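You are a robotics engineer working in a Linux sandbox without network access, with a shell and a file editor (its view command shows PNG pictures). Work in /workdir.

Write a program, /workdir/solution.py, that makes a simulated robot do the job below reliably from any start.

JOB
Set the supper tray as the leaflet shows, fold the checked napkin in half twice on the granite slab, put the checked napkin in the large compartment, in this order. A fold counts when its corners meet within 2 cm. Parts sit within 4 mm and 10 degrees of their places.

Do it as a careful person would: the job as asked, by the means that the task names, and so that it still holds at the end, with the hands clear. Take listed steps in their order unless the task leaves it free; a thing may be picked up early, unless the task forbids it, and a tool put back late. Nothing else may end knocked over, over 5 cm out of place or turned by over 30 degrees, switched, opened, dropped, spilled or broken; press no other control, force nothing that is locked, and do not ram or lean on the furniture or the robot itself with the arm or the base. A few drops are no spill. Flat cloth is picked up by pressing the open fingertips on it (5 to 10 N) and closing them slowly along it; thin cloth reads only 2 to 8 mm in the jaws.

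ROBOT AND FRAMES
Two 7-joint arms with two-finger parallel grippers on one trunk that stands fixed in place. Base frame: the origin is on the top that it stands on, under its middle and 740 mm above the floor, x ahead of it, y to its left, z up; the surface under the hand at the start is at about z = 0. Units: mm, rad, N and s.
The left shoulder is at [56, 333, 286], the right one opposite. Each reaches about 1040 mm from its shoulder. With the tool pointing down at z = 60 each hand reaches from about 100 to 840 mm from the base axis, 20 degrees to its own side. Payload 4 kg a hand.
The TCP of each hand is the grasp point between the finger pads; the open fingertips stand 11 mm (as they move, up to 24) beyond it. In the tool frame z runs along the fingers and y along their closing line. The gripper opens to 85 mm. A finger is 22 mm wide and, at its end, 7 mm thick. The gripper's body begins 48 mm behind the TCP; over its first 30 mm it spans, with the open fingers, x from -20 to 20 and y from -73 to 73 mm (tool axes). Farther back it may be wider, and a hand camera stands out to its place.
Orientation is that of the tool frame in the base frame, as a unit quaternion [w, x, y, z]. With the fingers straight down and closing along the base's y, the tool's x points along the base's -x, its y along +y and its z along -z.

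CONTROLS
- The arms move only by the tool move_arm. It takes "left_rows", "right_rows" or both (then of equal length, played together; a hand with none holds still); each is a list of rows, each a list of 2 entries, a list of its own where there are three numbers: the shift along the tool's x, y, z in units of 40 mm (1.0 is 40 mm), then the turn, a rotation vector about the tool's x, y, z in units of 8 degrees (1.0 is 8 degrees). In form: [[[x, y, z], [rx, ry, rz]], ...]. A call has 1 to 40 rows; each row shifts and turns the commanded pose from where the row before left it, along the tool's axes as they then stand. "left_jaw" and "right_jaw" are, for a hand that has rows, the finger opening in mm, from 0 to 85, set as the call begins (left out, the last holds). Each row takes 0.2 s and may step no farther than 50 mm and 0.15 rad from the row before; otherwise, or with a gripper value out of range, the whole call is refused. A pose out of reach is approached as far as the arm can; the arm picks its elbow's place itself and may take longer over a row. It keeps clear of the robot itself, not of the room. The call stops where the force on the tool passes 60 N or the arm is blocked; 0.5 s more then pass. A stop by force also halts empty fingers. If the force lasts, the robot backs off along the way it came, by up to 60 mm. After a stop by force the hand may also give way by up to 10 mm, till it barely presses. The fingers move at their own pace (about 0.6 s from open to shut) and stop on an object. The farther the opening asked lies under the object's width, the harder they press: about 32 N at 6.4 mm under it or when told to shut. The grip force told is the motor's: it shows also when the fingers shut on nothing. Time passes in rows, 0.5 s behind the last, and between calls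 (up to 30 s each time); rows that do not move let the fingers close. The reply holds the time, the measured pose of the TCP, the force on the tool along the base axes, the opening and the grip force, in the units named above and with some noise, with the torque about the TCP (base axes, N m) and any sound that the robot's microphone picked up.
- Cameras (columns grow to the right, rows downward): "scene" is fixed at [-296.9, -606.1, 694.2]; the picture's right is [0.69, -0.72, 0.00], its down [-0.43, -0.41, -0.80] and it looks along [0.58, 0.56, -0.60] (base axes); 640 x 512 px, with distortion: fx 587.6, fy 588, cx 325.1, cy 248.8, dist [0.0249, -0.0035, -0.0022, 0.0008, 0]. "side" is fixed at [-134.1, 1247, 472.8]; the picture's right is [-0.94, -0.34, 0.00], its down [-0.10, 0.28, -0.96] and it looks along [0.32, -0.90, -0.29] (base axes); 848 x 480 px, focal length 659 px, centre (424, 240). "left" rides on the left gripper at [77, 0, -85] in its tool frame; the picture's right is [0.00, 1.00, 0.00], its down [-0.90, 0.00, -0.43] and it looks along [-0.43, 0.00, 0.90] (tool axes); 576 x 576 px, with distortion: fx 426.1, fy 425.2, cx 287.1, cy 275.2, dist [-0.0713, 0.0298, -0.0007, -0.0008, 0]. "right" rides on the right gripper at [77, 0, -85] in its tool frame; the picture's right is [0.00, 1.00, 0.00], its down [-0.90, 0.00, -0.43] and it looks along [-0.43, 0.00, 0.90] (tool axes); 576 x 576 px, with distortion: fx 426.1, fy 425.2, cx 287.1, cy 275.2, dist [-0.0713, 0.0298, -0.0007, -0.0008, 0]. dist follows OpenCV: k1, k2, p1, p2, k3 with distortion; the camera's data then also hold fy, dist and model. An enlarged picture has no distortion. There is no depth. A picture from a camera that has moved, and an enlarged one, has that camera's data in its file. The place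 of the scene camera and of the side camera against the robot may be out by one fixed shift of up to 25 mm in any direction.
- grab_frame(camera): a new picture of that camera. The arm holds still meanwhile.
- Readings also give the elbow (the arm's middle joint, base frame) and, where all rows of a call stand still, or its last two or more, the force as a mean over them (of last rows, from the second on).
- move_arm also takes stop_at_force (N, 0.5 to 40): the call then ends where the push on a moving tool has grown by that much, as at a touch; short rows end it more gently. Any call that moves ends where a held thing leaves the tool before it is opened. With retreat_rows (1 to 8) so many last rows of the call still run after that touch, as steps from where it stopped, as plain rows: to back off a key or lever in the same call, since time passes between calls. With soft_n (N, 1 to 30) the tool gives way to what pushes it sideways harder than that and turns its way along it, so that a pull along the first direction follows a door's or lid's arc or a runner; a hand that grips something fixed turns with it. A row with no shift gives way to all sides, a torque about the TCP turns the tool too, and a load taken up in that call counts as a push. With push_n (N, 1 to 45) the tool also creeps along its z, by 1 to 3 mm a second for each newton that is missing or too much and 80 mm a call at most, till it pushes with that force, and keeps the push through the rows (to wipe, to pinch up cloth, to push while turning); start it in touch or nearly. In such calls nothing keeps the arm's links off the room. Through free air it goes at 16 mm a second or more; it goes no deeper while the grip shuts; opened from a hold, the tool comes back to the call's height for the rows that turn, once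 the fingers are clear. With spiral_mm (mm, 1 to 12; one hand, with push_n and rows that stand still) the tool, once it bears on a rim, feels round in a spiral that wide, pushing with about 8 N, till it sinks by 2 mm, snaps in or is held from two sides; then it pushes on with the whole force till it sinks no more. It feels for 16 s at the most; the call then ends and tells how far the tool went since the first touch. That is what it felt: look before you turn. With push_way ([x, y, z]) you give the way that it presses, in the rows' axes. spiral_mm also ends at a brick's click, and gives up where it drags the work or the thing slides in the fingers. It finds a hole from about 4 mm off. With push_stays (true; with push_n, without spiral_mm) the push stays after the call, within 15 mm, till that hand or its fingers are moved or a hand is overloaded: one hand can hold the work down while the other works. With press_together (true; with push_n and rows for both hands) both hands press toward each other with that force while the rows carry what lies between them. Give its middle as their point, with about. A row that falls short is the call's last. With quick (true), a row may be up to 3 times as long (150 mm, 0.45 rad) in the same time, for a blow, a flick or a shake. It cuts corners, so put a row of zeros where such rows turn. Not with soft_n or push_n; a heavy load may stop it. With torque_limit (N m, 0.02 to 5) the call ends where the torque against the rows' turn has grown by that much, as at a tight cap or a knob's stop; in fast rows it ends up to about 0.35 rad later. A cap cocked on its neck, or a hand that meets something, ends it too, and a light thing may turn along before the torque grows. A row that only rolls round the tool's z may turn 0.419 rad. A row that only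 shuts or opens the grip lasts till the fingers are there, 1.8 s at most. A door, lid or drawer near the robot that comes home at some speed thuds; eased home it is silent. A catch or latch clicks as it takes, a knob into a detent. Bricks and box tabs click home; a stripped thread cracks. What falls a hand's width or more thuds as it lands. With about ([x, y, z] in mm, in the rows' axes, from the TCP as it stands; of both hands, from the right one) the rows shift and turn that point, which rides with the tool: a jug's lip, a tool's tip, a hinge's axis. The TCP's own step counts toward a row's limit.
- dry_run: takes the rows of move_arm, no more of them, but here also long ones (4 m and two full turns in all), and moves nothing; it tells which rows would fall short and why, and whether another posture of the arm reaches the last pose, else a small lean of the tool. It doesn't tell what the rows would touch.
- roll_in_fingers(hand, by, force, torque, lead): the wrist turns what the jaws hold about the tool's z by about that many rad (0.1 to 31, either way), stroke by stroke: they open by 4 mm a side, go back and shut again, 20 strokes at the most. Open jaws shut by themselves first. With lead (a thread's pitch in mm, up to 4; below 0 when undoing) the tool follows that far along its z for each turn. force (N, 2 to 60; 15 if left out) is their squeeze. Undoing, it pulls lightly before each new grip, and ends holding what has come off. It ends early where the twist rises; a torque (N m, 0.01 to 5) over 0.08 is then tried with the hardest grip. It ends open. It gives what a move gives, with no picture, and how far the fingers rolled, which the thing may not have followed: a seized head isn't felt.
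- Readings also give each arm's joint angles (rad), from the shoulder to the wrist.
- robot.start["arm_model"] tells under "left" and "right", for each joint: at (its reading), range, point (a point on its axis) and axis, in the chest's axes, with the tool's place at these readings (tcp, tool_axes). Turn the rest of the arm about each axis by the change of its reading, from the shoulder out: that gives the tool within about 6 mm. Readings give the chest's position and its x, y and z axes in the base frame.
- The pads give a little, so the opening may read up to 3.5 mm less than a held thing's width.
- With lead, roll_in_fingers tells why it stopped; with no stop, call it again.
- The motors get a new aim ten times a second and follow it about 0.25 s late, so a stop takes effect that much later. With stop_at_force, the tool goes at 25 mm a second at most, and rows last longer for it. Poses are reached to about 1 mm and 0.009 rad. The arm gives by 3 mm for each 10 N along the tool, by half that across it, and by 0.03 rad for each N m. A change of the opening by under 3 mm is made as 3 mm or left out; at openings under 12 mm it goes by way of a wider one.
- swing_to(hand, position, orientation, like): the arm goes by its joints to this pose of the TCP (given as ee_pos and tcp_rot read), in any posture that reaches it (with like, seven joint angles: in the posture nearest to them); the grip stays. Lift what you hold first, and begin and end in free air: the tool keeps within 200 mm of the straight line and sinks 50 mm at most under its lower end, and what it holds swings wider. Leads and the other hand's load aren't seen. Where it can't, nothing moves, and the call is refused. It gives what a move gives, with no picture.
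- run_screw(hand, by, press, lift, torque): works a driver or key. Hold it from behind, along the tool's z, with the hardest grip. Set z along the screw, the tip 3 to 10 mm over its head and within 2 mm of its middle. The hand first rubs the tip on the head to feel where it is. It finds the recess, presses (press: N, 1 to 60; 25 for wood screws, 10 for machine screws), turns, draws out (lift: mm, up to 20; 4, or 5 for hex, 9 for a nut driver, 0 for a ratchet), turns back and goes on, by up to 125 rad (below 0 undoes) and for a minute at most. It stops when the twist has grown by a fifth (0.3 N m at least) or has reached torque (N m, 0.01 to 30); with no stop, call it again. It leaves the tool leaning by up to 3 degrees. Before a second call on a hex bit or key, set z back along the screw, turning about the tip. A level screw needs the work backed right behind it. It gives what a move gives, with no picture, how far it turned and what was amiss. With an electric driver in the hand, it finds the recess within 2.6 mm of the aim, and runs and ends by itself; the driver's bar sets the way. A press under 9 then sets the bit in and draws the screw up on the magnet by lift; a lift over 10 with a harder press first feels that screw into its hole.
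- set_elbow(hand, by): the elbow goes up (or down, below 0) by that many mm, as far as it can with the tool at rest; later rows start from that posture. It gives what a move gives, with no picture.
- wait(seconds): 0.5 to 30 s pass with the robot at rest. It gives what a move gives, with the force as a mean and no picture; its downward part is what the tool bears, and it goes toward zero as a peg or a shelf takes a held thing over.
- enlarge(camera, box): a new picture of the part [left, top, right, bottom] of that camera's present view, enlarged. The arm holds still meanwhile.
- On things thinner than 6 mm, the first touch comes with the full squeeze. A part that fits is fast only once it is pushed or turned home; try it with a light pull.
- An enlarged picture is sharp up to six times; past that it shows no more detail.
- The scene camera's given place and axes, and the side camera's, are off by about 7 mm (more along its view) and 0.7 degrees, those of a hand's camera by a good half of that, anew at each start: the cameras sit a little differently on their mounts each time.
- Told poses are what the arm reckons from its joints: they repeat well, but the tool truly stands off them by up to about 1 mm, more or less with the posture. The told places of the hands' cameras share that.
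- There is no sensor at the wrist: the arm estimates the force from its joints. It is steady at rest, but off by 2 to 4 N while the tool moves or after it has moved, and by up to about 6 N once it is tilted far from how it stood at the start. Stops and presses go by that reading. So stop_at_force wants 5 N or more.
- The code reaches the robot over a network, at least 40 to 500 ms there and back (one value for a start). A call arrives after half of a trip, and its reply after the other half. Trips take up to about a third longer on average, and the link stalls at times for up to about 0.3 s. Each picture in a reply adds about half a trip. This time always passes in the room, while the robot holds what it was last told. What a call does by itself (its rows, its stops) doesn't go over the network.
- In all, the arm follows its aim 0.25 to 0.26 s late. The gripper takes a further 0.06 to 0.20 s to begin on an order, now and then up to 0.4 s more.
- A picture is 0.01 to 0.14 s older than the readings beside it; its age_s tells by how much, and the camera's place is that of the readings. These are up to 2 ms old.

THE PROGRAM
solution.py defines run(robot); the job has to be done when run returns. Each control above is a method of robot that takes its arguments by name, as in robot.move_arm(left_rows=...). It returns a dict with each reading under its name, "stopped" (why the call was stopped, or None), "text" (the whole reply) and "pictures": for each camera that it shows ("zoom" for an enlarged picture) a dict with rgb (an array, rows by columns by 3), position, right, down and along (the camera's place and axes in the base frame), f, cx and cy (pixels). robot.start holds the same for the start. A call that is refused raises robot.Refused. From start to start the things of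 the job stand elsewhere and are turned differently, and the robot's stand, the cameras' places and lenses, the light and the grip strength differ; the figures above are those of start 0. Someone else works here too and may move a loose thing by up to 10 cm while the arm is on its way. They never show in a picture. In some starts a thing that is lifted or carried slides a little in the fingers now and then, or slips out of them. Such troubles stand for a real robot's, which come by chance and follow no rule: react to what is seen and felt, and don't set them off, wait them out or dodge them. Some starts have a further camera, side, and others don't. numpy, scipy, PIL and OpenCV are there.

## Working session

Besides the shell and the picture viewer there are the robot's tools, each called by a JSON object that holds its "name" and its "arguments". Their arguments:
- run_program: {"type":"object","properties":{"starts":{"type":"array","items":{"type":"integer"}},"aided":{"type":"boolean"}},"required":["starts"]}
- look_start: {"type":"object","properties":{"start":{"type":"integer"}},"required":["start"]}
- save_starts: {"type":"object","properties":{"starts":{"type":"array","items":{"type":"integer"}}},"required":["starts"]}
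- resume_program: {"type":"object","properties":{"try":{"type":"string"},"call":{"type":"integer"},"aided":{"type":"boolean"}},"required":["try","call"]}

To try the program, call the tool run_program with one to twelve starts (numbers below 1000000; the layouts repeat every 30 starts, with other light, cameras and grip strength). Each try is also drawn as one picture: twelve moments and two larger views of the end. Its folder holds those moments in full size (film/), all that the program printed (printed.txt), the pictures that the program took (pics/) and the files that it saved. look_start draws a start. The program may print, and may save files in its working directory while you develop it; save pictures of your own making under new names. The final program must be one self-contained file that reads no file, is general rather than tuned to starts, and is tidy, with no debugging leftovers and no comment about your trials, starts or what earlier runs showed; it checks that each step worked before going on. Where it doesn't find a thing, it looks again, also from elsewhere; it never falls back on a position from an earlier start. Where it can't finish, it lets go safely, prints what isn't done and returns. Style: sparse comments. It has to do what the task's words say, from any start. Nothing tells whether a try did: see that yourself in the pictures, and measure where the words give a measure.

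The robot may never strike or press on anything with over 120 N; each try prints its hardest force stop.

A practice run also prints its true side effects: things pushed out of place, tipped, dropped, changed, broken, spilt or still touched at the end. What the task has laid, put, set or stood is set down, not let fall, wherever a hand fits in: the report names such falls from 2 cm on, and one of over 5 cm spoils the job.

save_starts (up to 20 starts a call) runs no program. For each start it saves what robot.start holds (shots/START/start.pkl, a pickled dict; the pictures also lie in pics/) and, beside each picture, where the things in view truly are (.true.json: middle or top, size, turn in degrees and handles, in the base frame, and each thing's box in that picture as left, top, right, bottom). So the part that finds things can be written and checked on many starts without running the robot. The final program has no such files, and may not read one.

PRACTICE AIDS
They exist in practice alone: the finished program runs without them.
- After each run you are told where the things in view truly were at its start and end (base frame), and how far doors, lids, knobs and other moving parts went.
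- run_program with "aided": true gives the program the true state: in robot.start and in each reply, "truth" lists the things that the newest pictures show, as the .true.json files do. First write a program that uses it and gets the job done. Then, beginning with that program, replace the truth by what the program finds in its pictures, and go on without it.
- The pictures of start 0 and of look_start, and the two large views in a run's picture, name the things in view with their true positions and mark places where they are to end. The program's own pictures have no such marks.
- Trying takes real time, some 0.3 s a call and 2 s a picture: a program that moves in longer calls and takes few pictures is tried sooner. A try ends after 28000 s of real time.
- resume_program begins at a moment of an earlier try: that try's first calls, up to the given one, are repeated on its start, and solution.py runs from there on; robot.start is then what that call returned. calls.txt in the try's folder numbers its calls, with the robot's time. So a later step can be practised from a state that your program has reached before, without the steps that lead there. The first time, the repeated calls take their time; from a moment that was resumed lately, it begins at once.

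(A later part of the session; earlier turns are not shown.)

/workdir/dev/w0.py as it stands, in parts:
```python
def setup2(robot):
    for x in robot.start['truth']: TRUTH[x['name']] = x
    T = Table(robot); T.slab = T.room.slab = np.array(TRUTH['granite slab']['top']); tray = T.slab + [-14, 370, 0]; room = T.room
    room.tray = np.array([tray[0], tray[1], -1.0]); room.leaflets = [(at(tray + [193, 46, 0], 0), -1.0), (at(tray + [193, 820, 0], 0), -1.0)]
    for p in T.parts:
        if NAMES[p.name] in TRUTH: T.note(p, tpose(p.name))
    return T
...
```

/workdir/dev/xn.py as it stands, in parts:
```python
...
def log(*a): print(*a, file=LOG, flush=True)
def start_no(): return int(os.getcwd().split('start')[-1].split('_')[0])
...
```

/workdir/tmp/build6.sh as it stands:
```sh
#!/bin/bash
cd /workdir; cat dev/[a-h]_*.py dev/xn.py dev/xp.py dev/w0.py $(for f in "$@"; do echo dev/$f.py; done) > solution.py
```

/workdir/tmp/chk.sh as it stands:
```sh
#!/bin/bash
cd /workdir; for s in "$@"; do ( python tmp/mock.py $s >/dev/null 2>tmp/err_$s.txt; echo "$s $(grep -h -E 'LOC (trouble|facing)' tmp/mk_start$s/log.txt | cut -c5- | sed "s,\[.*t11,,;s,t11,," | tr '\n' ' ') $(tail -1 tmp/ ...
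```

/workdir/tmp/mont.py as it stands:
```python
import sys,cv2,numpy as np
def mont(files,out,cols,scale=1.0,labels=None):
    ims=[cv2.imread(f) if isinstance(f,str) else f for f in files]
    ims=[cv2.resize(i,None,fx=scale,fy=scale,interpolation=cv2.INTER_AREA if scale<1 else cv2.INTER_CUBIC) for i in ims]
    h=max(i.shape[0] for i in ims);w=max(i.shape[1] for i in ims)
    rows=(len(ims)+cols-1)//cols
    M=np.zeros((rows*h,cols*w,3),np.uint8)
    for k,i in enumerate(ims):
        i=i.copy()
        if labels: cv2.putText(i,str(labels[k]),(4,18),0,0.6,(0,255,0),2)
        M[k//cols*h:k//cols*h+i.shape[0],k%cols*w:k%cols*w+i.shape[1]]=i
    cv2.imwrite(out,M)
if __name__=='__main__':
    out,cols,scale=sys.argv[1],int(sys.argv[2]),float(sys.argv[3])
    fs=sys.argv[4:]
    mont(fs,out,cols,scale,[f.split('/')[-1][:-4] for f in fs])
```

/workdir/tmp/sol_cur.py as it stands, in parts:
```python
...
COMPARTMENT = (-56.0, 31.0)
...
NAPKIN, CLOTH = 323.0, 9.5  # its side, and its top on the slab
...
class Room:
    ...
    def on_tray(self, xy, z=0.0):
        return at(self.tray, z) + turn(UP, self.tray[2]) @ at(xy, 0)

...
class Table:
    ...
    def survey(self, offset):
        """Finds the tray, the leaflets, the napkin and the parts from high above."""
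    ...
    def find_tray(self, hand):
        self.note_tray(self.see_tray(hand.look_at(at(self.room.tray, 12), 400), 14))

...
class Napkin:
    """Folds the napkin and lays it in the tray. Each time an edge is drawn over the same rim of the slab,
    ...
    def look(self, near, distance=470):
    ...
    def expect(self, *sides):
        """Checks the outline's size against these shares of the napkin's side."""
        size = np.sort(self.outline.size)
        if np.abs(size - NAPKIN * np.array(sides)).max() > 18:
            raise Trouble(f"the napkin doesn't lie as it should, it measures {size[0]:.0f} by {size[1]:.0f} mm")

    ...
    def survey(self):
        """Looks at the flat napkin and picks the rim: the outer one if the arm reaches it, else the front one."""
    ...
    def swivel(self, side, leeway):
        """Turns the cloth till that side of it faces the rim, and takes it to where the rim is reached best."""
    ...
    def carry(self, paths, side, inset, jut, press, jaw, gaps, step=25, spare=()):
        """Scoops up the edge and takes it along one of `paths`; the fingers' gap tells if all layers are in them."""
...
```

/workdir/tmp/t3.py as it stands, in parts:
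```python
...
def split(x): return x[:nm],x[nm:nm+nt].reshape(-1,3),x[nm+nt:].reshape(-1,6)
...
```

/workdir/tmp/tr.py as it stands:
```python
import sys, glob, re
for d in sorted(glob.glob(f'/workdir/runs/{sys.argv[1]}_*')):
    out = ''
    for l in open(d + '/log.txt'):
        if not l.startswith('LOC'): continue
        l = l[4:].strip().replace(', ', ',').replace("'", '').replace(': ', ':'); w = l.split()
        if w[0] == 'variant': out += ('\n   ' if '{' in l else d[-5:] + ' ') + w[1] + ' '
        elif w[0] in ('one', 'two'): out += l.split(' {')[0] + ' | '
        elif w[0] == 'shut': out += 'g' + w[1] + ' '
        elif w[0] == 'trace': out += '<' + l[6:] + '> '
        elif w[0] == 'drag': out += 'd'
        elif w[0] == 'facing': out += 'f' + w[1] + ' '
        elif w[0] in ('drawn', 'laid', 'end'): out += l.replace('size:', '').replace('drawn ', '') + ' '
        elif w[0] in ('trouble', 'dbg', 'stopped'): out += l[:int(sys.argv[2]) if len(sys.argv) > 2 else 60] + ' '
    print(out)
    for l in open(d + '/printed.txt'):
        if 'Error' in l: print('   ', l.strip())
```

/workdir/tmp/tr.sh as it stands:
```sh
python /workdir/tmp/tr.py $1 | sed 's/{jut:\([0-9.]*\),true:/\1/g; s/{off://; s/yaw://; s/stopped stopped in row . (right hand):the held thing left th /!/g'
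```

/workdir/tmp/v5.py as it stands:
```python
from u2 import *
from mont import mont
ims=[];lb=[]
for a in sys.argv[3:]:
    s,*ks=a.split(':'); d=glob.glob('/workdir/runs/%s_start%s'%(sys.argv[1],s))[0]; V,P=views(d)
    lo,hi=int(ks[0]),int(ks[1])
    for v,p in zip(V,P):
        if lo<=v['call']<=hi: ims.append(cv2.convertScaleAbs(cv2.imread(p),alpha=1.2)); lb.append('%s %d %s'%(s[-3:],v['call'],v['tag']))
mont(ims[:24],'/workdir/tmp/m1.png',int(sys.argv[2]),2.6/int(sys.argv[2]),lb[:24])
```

```bash
cd /workdir; bash tmp/tr.sh 069 | sort -k3 | cut -c1-260; cd tmp; python tagm.py 069 6 260 two,end
```

```text
17371 1 g1.4 one [-6,2] [9,-1] t27 | g2.2 two [-2,-5] [7,2] [-1,-7] sp 12 t33 | f-91 g2.9 end [-2,1] [7,-6] [-4,2] sp 14 t34 [-7,-7],ext:90,[160,160]} 
17345 5 g1.5 one [-3,3] [7,2] t27 | g2.0 two [9,2] [12,-4] [5,3] sp 13 t36 | f-90 g2.8 end [2,-9] [-1,-13] [8,-1] sp 15 t35 [3,-3],ext:89,FLAP:1,[158,161]} 
17472 12 g1.5 one [-3,3] [8,1] t27 | g2.0 two [-2,-3] [2,3] [-6,-5] sp 11 t38 | f-91 g2.8 end [-2,2] [3,0] [-6,5] sp 10 t30 [-7,5],ext:91,[157,161]} 
17546 26 g1.5 one [-5,4] [5,1] t26 | !g1.9 two [1,4] [9,-9] [6,-2] sp 15 t38 | f-90 g2.7 end [4,2] [-5,-8] [3,1] sp 13 t44 [3,-4],ext:89,FLAP:1,[154,163]} 
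17596 16 g1.5 one [-6,1] [11,-1] t27 | g2.0 two [5,7] [8,1] [8,12] sp 14 t70 | f-91 g3.2 end [9,-6] [7,-13] [20,-13] sp 24 t48 [13,3],ext:96,FLAP:1,[158,163]} 
17512 22 g1.5 one [-9,2] [5,-1] t26 | g2.0 two [1,9] [5,-3] [6,3] sp 13 t42 | f-91 g3.3 end [9,-1] [0,-5] [8,-4] sp 10 t34 [6,-1],ext:97,FLAP:1,[159,156]} 
17406 6 g1.6 one [-2,2] [9,0] t27 | g2.0 two [3,3] [8,-1] [6,10] sp 12 t69 | !f-91 g2.9 end [2,-5] [6,-12] [18,-5] sp 19 t53 [8,-4],ext:92,[159,154]} 
17314 4 g1.6 one [-3,3] [8,2] t27 | g2.3 two [5,-3] [-1,-11] [-4,0] sp 11 t41 | f-90 g1.6 f-90 g3.2 end [3,-11] [1,-22] [15,-18] sp 23 t37 [6,3],ext:89,FLAP:1,[162,158]} 
17439 9 g1.6 one [-4,4] [7,1] t27 | g2.0 two [7,4] [7,-5] [4,3] sp 9 t45 | f-91 g2.9 end [5,-6] [-2,-6] [4,-1] sp 8 t49 [0,-5],ext:92,[160,160]} 
17564 14 g1.6 one [-5,0] [13,-2] t27 | g10.0 g2.4 two [-2,-4] [24,-9] [15,-12] sp 26 t39 | f-91 g1.9 f-91 g2.9 end [-3,3] [-3,-14] [-7,-3] sp 17 t42 [-8,3],ext:96,[165,163]} 
17638 28 g1.6 one [-6,1] [10,-2] t27 | g2.1 two [5,5] [6,-8] [6,4] sp 13 t49 | f-91 g3.1 end [5,-5] [-5,-8] [8,0] sp 15 t35 [0,-4],ext:85,[163,153]} 
17283 3 g1.6 one [-7,-1] [11,-3] t27 | g11.2 g2.8 two [1,-6] [19,3] [12,-4] sp 20 t37 | f-91 g1.9 f-90 g2.5 end [-4,-1] [10,-16] [1,-8] sp 21 t36 [-7,6],ext:98,[164,161]} 
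```

View /workdir/tmp/m1.png

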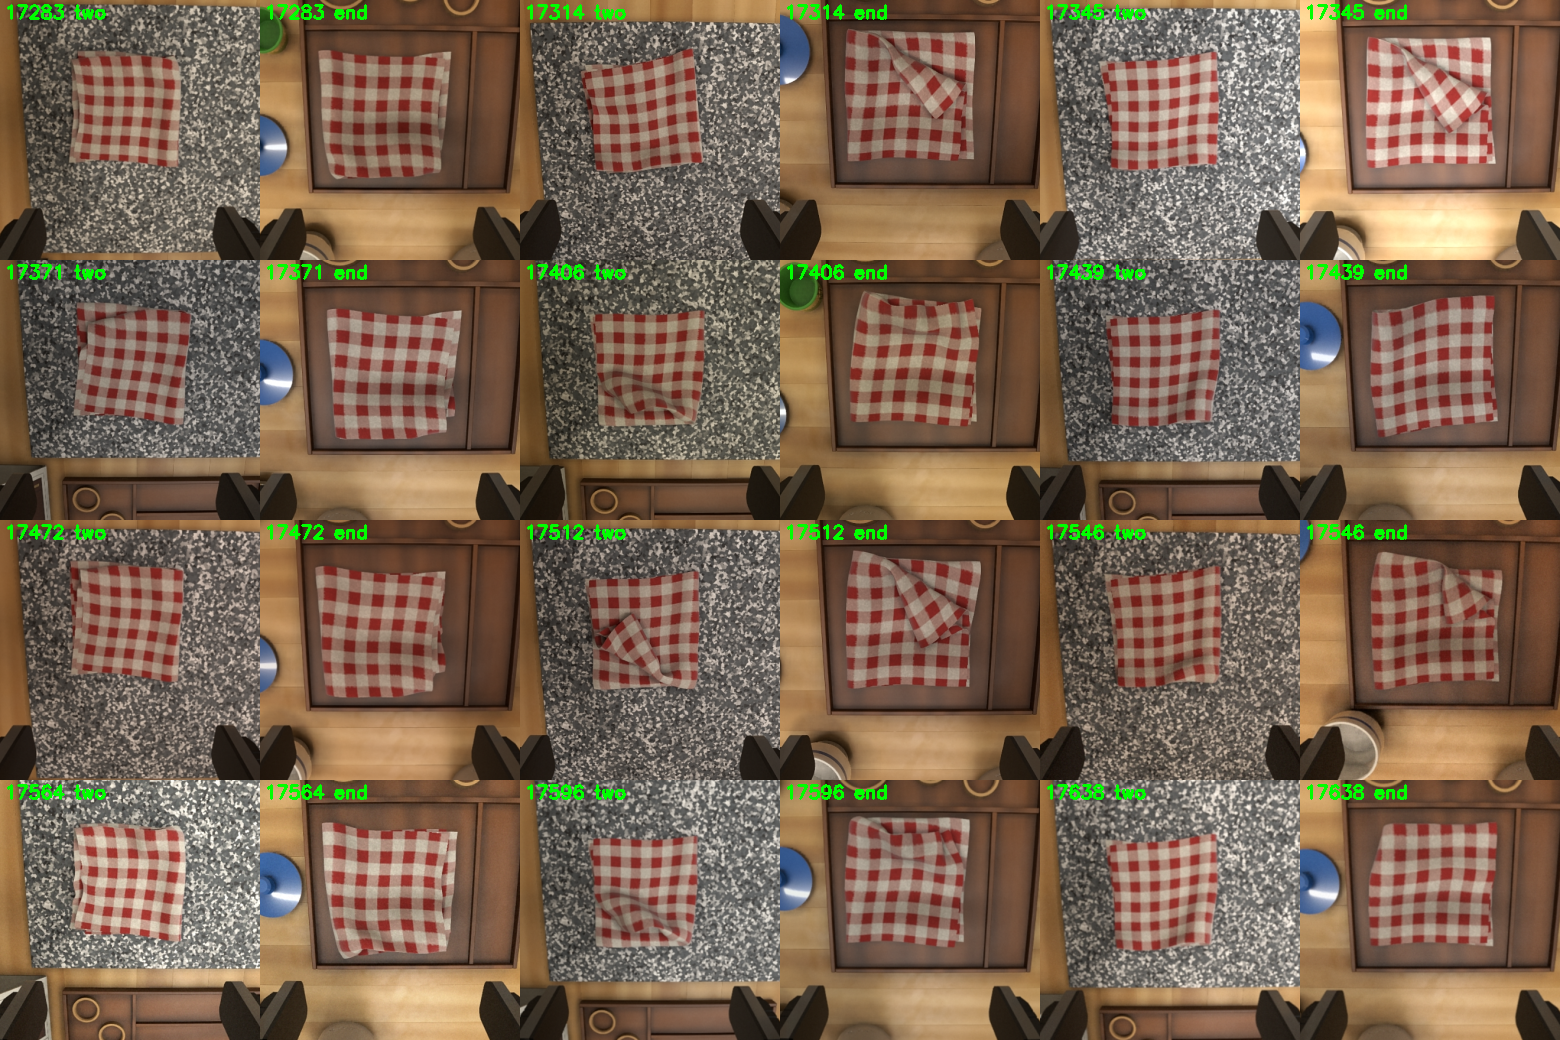

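```bash
cd /workdir && cat dev/xn.py dev/xp.py | head -120; grep -n -B12 -A6 'LOC shut 1[01]' runs/069_start17564/log.txt | cut -c1-330
```

```text
import os, time, pickle
from itertools import combinations
np.set_printoptions(precision=1, suppress=True, linewidth=200)
LOG = open('log.txt', 'a')
def log(*a): print(*a, file=LOG, flush=True)
def start_no(): return int(os.getcwd().split('start')[-1].split('_')[0])
_call = Hand.call
TRUTH = {}
def _logged(self, control, **k):
    t = time.time()
    r = _call(self, control, **k); h = self.side
    for x in r.get('truth', []): TRUTH[x['name']] = x
    if h+'_ee_pos' in r:
        known = ('_ee_pos','_tcp_rot','_ft_force','_torque','_finger_gap','_grasp_force','_joint angles','_elbow','chest','time','joints allow','mean force','stops so far')
        extra = [l[:200] for l in r['text'].split('\n') if not any(x in l.split(':')[0] for x in known)]
        log('%.1f' % r['time'], control, h, {a: (len(v) if 'rows' in a and not isinstance(v, int) else v) for a, v in k.items() if a not in ('hand','position','orientation','like')}, '->', r[h+'_ee_pos'], 'F', r[h+'_ft_force'], 'T', r[h+'_torque'], 'gap', r[h+'_finger_gap'], r[h+'_grasp_force'], 'q', np.round(r[h+'_joint angles'], 2).tolist(), extra or '', 'real %.1f' % (time.time()-t))
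    return r
Hand.call = _logged
def zoom_at(H, cam, P, size):
    c = H.robot.start['pictures'].get(cam)
    if c is None:
        f = sorted(__import__('glob').glob('/workdir/runs/*_start%d/pics/000_%s.json' % (start_no(), cam)))[0]; c = __import__('json').load(open(f)); c['rgb'] = cv2.imread(f[:-4] + 'png')
    d = np.array(P, float) - c['position']; z = d @ c['along']
    u, v = c['cx'] + c['f']*(d @ c['right'])/z, c['cy'] + c['f']*(d @ c['down'])/z
    h, w = c['rgb'].shape[:2]; a = min(w/2, size/2*c['f']/z); b = a*h/w
    u = np.clip(u, a, w-a); v = np.clip(v, b, h-b)
    return H.call('enlarge', camera=cam, box=[int(x) for x in (u-a, v-b, u+a, v+b)])['pictures']['zoom']
def own(): return np.array(TRUTH['checked napkin']['own_corners'])
def setup(robot, sides=('right',)):
    for x in robot.start['truth']: TRUTH[x['name']] = x
    slab = np.array(TRUTH['granite slab']['top']); tray = slab + [-14, 370, 0]
    room = Room(); room.tray = np.array([tray[0], tray[1], -1.0]); room.leaflets = [(at(np.array(TRUTH['leaflet']['centre']) - [96, -2, 0], 0), -1.0, 212) if 'leaflet' in TRUTH else (at(tray + [193, 46, 0], 0), -1.0, 232), (at(tray + [193, 820, 0], 0), -1.0, 235)]
    for n, r, h in (('soup cup', 42, 68), ('soup cup cover', 42, 34), ('salt pot', 17, 54), ('pepper pot', 17, 54), ('relish dish', 26, 32)):
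        if n in TRUTH: room.posts[n] = [(TRUTH[n]['centre'][:2], r, h)]
    rd = dict(robot.start); hands = {s: Hand(robot, rd, room, s) for s in ('left', 'right')}
    L = hands['left']; L.travel([L.cartesian([118, 420, 350, 0, 0, 0])])
    H = hands['right']; b = heading(H.chain.base - tray)
    views = [H.look_at(at(tray, 12), 440, [b + o + d for d in (0, -20, 20, -40, 40)], raise_by=6) for o in (-80, 0, 80)]
    room.tray, H.mount, q = fit_tray(views, room.tray, H.mount, True)
    log('calibrated', room.tray, H.mount.round(2).tolist(), q)
    pickle.dump(H.mount, open('mount.pkl', 'wb'))
    return hands, slab
def look_cloth(H, near, dist, tag, z=9.5):
    V = H.look_at(at(near, z), dist, [89, 179, 269, 359]); O = see_napkin(V, at(near, z))
    log('PIC', tag, 'size', O.size, 'whole', O.whole)
    return O
class Fr:
    def __init__(s, K1, u, v, order): s.K1, s.u, s.v, s.order = at(K1, 0), u, v, list(order)
    def P(s, a, b): return s.K1 + a*s.u + b*s.v
    def n(s, f): return np.sin(np.radians(f))*s.u + np.cos(np.radians(f))*s.v
    def hd(s, f): return heading(s.n(f))
    def note(s, tag):
        t = TRUTH['checked napkin']; c = own()[s.order]
        L = np.array([[round((k - s.K1) @ s.u), round((k - s.K1) @ s.v), k[2]] for k in c]).astype(int)
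        log('LOC', tag, L.tolist(), 'top', int(t['top_z']), t['lies_open'], (L[0]-L[2])[:2].tolist(), (L[1]-L[3])[:2].tolist(), 'sp', int(max(norm(a-b) for a, b in combinations(c, 2)))); return c
def track5(pts, flip, z0):
    out = []
    for p, h, hd, t, *r in pts:
        R = turn(np.cross(UP, way(hd)), t) @ turn(way(hd), r[0] if r else 0) @ tool(hd + flip)
        out.append((at(p, z0 + h) - TIP*R[:, 2], R))
    return out
def rollpath(F, g, end, D, phi1, h, k, last, tilt, t0=0, tend=30, roll=0, rise=45, hend=12, hd0=0):
    D0 = norm(at(end - g, 0)); f0 = np.degrees(np.arctan2((end-g) @ F.u, (end-g) @ F.v))
    pts = [(g, 0, F.hd(hd0), t0, roll), (g + 0.3*rise*F.n(0), 0.6*rise, F.hd(hd0*0.7 + k*phi1*0.3), t0 + (tilt-t0)*0.6, roll*0.6), (g + 0.9*rise*F.n(phi1/2), rise, F.hd(hd0*0.3 + k*phi1*0.7), tilt, roll*0.3), (g + D*F.n(phi1), 30 + (h-20), F.hd(k*phi1), tilt)]
    for s in np.linspace(0, 1, 7)[1:]:
        f = phi1 + (f0-phi1)*s
        pts.append((g + (D + (D0-D)*s)*F.n(f), h if s < 0.9 else hend, F.hd(k*phi1*(1-s) + last*s), min(tilt, tend + 45*(1-s))))
    return pts
def pinch(H, pose, jaw, force=7, lift=0.0):
    p, R = pose; p = p + (TIP - reach_of_tips(jaw))*R[:, 2] + lift*UP
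    H.move([(p + 2*UP, R)], step=20, jaw=jaw)
    H.stay(3, push_n=force)
    H.stay(2, push_n=force, jaw=0)
    log('pinched', H.gap)
def release(H, v, kind, z0, opening=22):
    H.stay(1, jaw=opening)
    p, R = H.pose
    if kind == 0:
        H.move([(p + 8*UP - 12*R[:, 2], R), (p - 25*R[:, 2] + 70*UP, R)], step=25)
    else:
        low = (hand_points(int(opening))[:40*3] @ R.T + p)[:, 2].min()
        low = (hand_points(int(opening)) @ R.T + p)[:, 2].min()
        p = p + (z0 + 1.5 - low)*UP
        H.move([(p, R), (p + kind*v, R), (p + (kind + 10)*v + 70*UP, R)], step=12)
import json
def rec(kind, **k):
    with open('rec.jsonl', 'a') as f: print(json.dumps(dict(kind=kind, **k), default=lambda x: np.round(np.asarray(x, float), 1).tolist()), file=f)
def loc(F): return np.array([[(k - F.K1) @ F.u, (k - F.K1) @ F.v, k[2]] for k in own()[F.order]])
def roll2(F, g, end, D, P):
    phi, h, k, last, tilt, rise, hd0 = (P[x] for x in 'phi h k last tilt rise hd0'.split()); t0 = P.get('t0', 0)
    D0 = norm(at(end - g, 0)); f0 = np.degrees(np.arctan2((end-g) @ F.u, (end-g) @ F.v)); y1 = k*phi - hd0
    pts = [(g, 0, F.hd(hd0), t0), (g + 0.3*rise*F.n(hd0), 0.6*rise, F.hd(hd0*0.7 + y1*0.3), t0 + (tilt-t0)*0.6), (g + 0.9*rise*F.n((phi + hd0)/2), rise, F.hd(hd0*0.3 + y1*0.7), tilt), (g + D*F.n(phi), 10 + h, F.hd(y1), tilt, P['roll']*0.5)]
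    for s in np.linspace(0, 1, 7)[1:]:
        f = phi + (f0-phi)*s; b = np.sin(np.pi*s)
        pts.append((g + (D + (D0-D)*s + P['bulge']*b)*F.n(f), h if s < 0.9 else P.get('hend', 12), F.hd(k*phi*(1-s) + last*s - hd0 + P['ymid']*b), min(tilt, P.get('tend', 30) + 45*(1-s)), P['roll']*(b if s > 0.5 else 0.5 + b/2)))
    return pts
def pinch2(H, F, inner, hd, flip, jaw, dh, force, still, ztop):
    """inner: where the inner finger's face stands."""
    n = way(hd); tl = lambda g: -np.degrees(np.arcsin(min(dh/max(g, 14), 0.14)))
    p, R = track5([(inner - jaw/2*n, -dh/2, hd, tl(jaw))], flip, ztop)[0]
    p = p + (TIP - reach_of_tips(jaw))*R[:, 2]
    H.move([(p + 2*UP, R)], step=20, jaw=jaw, settle=1)
    H.stay(3, push_n=force)
    gs = [jaw] + [g for g in np.arange(jaw - 8, 13, -8)] + [0]
    for g0, g1 in zip(gs, gs[1:]):
        R = H.pose[1]
        shift = R.T @ (n*(g0 - g1)/2*still*(1 if g1 else 0.5)) - [0, 0, reach_of_tips(g1) - reach_of_tips(g0)]
        spin = R.T @ np.cross(UP, n)*(tl(g1) - tl(g0))
        H.rows([[(shift/40).tolist(), (spin/8).tolist()], STILL], jaw=g1, push_n=force)
    log('pinched', H.gap)
def feasible(H, W, gap=0):
    if os.environ.get("DBG"): log("feas", H.room.clearance(W, gap, ("table",)), H.chain.follow(H.joints[None], subdivide(H.pose, W, 40)), H.joints.round(2).tolist())
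    return H.room.clearance(W, gap, ('table',)) > 5 and H.chain.follow(H.joints[None], subdivide(H.pose, W, 40))[0] < 0.97
def errs(F, tag, **k):
    L = loc(F); log('LOC', tag, L[:, :2].round().astype(int).tolist(), 'top', int(TRUTH['checked napkin']['top_z']), (L[0]-L[2])[:2].round().astype(int).tolist(), (L[1]-L[3])[:2].round().astype(int).tolist(),
        'sp', int(max(norm((a-b)[:2]) for a, b in combinations(L, 2))), k or ''); rec(tag, K=L, **k); return L
def rub(H, p, d, force, z=10.5, jaw=0):
    d = at(d, 0); hd = heading(d)
    path = lambda f: [(at(p, z + 45 + TIP), tool(hd + f)), (at(p, z + 3 + TIP), tool(hd + f)), (at(p + d, z + TIP), tool(hd + f)), (at(p + d, z + 45 + TIP), tool(hd + f))]
33-86.3 move_arm right {'right_rows': 10, 'right_jaw': 85.0} -> [297.0, -747.9, 379.7] F [-0.2, -0.2, 0.8] T [0.12, 0.0, -0.07] gap 85.2 0.1 q [-1.4, 0.35, -0.31, 1.25, -0.1, 1.46, 1.1]  real 3.6
34-90.0 move_arm right {'right_rows': 10, 'right_jaw': 80.0} -> [242.6, -736.2, 65.9] F [-0.1, -1.1, 0.6] T [0.29, -0.11, 0.04] gap 80.4 0.0 q [-1.28, 0.65, -0.2, 1.83, 0.21, 0.67, 0.95]  real 4.3
35-91.3 move_arm right {'right_rows': 3} -> [242.8, -735.4, 25.4] F [0.5, -1.0, 0.7] T [0.36, -0.03, 0.02] gap 80.4 0.1 q [-1.28, 0.74, -0.18, 1.85, 0.22, 0.57, 0.94]  real 2.8
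36-92.7 move_arm right {'right_rows': 3, 'push_n': 4.7} -> [243.2, -735.9, 22.9] F [-0.2, -0.8, 1.1] T [0.16, -0.13, 0.16] gap 80.4 0.0 q [-1.27, 0.74, -0.18, 1.86, 0.22, 0.56, 0.94]  real 4.5
37-94.8 move_arm right {'right_rows': 7, 'push_n': 4.7} -> [214.1, -734.9, 21.8] F [2.4, -0.3, 3.6] T [0.38, 0.23, 0.06] gap 80.8 1.3 q [-1.34, 0.73, -0.2, 1.9, 0.26, 0.54, 1.02]  real 11.5
38-96.0 move_arm right {'right_rows': 2} -> [213.8, -734.2, 64.9] F [0.3, -0.5, -1.4] T [0.08, -0.11, -0.03] gap 80.4 0.1 q [-1.36, 0.64, -0.23, 1.88, 0.23, 0.65, 1.05]  real 5.1
39-98.8 move_arm right {'right_rows': 10, 'right_jaw': 85.0} -> [241.4, -750.2, 380.7] F [1.3, -0.3, 0.4] T [0.25, 0.12, 0.0] gap 85.2 0.1 q [-1.55, 0.31, -0.34, 1.3, -0.12, 1.47, 1.23]  real 3.6
40-102.2 move_arm right {'right_rows': 11, 'right_jaw': 85.0} -> [288.9, -706.2, 450.9] F [0.1, -1.4, -0.6] T [0.33, 0.0, -0.01] gap 85.2 0.2 q [-1.27, 0.15, -0.25, 1.26, -0.01, 1.5, 0.22]  real 3.7
41-106.9 move_arm right {'right_rows': 12, 'right_jaw': 24.0} -> [149.9, -722.6, 84.9] F [0.1, 1.5, 2.4] T [-0.02, 0.23, -0.2] gap 24.4 0.2 q [-1.99, 0.74, -0.18, 1.99, -0.84, 0.84, 0.97]  real 4.4
42-108.6 move_arm right {'right_rows': 5} -> [150.3, -723.2, 31.0] F [0.5, -0.3, 2.2] T [0.22, 0.25, -0.08] gap 24.4 0.0 q [-2.0, 0.87, -0.2, 1.99, -0.9, 0.73, 1.09]  real 3.0
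43-112.0 move_arm right {'right_rows': 13} -> [175.0, -723.1, 40.6] F [-0.8, -0.5, 0.9] T [0.12, 0.04, -0.18] gap 24.8 0.0 q [-1.97, 0.84, -0.24, 2.02, -0.92, 0.7, 1.05]  real 11.1
44-113.3 move_arm right {'right_rows': 1, 'right_jaw': 0.0} -> [174.9, -723.1, 40.5] F [0.1, 0.3, 0.9] T [0.11, 0.11, -0.34] gap 10.0 26.9 q [-1.97, 0.85, -0.23, 2.01, -0.91, 0.7, 1.05]  real 7.6
45:LOC shut 10.0
46-114.5 move_arm right {'right_rows': 1, 'right_jaw': 24.0} -> [174.9, -723.1, 40.5] F [0.3, 0.3, 0.9] T [0.09, 0.12, -0.33] gap 24.0 0.0 q [-1.97, 0.85, -0.23, 2.01, -0.91, 0.7, 1.05]  real 7.6
47-118.7 move_arm right {'right_rows': 17} -> [150.3, -723.4, 85.5] F [0.2, 0.4, 0.9] T [0.03, 0.11, -0.33] gap 24.0 0.0 q [-1.99, 0.74, -0.18, 1.99, -0.83, 0.84, 0.96]  real 12.9
48-123.1 move_arm right {'right_rows': 18, 'right_jaw': 80.0} -> [330.0, -746.1, 67.6] F [0.2, -0.4, -0.1] T [0.16, 0.11, 0.05] gap 80.4 0.0 q [-1.04, 0.72, -0.06, 1.65, 0.06, 0.78, 0.94]  real 5.8
49-124.5 move_arm right {'right_rows': 3} -> [328.5, -745.3, 24.4] F [-0.2, -0.5, 1.2] T [0.03, -0.06, 0.14] gap 80.4 0.0 q [-1.04, 0.8, -0.06, 1.68, 0.06, 0.67, 0.93]  real 4.4
50-125.9 move_arm right {'right_rows': 3, 'push_n': 5.2} -> [328.2, -745.7, 21.9] F [0.8, -0.6, 2.8] T [0.16, 0.08, -0.04] gap 80.8 0.3 q [-1.04, 0.8, -0.06, 1.68, 0.06, 0.66, 0.93]  real 5.1
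51-128.0 move_arm right {'right_rows': 7, 'push_n': 5.2} -> [353.7, -745.6, 21.3] F [-2.2, 0.2, 6.3] T [0.03, -0.05, -0.02] gap 81.1 2.3 q [-0.99, 0.82, -0.05, 1.62, 0.06, 0.7, 0.9]  real 11.9
```

```bash
cd /workdir/tmp && python v5.py 069 5 17564:25:75 17283:25:75 17371:25:55
```

```text
(no output)
```

View /workdir/tmp/m1.png

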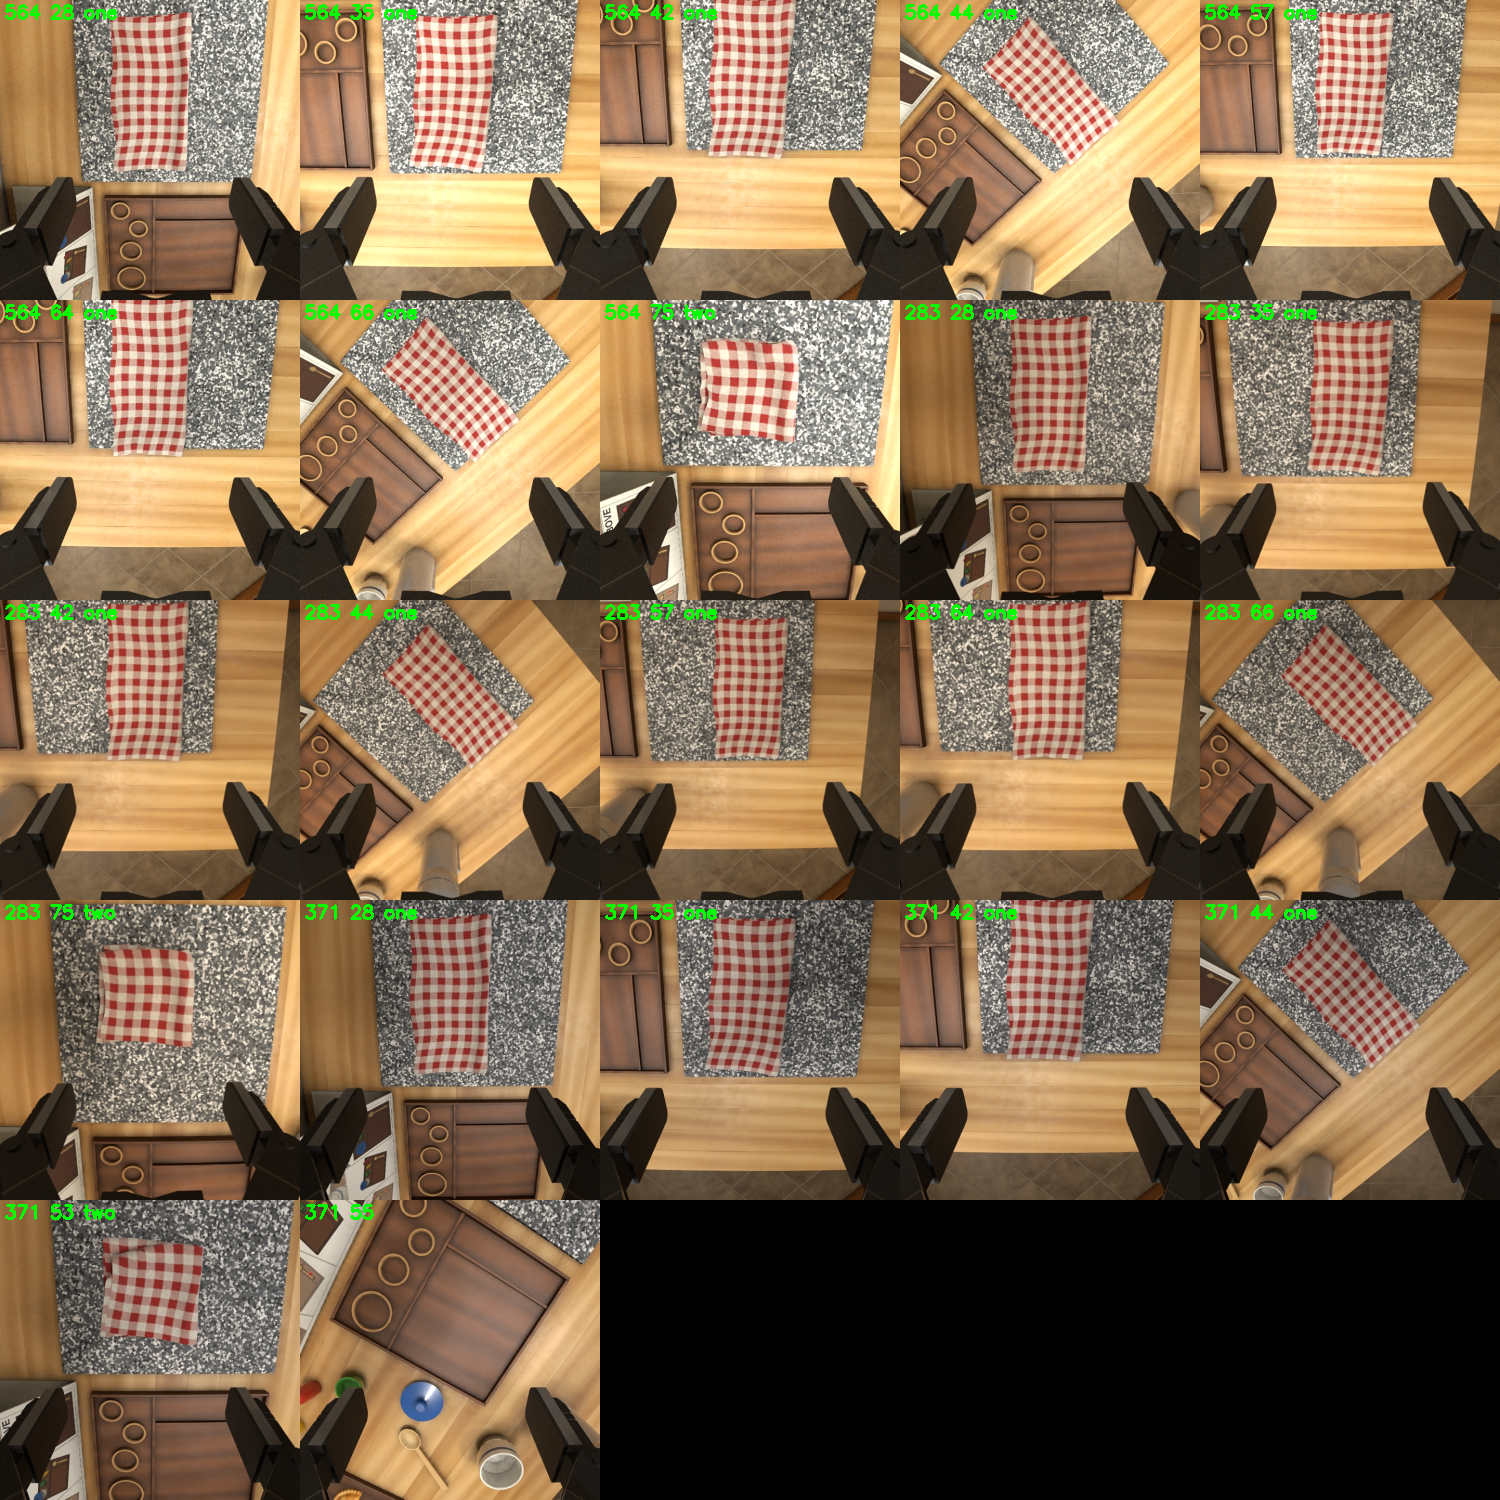

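```bash
cd /workdir && cat > dev/w10.py <<'EOF'

VARIANTS = [dict(inset=76, slant=0, pivot=0, rise=44, short=9, drift=0, lay=68), dict(inset=84, slant=0, pivot=0, rise=44, short=10, drift=0, lay=68),
            dict(inset=68, slant=14, pivot=20, rise=44, short=10, drift=0, lay=68)]
def run(robot):
    T = setup2(robot); N = Napkin(T); V = VARIANTS[(start_no() // 30) % len(VARIANTS)]; log('LOC variant', start_no() % 30, list(V.values()))
    try:
        N.survey(); side = -N.aside
        paths = partial(N.fold_paths, side, slant=32, pivot=77, rise=48, short=8, drift=1)
        N.carry(paths, side, inset=45, jut=10.5, press=35, jaw=24, gaps=(1.1, 1.95))
        N.level = CLOTH + 2; N.look(N.centre + 80 * N.inward); N.expect(0.5, 1)
        side = -N.aside
        N.swivel(side, 60)
        paths = partial(N.fold_paths, side, **{k: V[k] for k in 'slant pivot rise short drift'.split()})
        N.carry(paths, side, inset=V['inset'], jut=10.5, press=48, jaw=24, gaps=(1.75, 2.5))
        N.look(N.centre + 80 * N.inward, 380); N.expect(0.5, 0.5)
        T.find_tray(N.hand); N.swivel(N.inward, 80)
        N.carry(N.lay_paths, -side, inset=V['lay'], jut=12.5, press=48, jaw=40, gaps=(2.45, 4.2), step=16, spare=("tray",))
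        N.look(N.room.on_tray(COMPARTMENT), 330); N.expect(0.5, 0.5)
    except Trouble as e: log('LOC trouble', e)
EOF
bash tmp/build6.sh w10; bash tmp/chk.sh 17643 17641 17704 17706; python - <<'EOF'
L=[3,4,5,1,6,9,27,29,26,14,16,28]
print([17640+30*i+l for i,l in enumerate(L)], (17640//30)%3)
EOF
```

```text
17641 facing -91  
17643 facing -90  
17706 facing -91  
17704 facing -90  
[17643, 17674, 17705, 17731, 17766, 17799, 17847, 17879, 17906, 17924, 17956, 17998] 0
```

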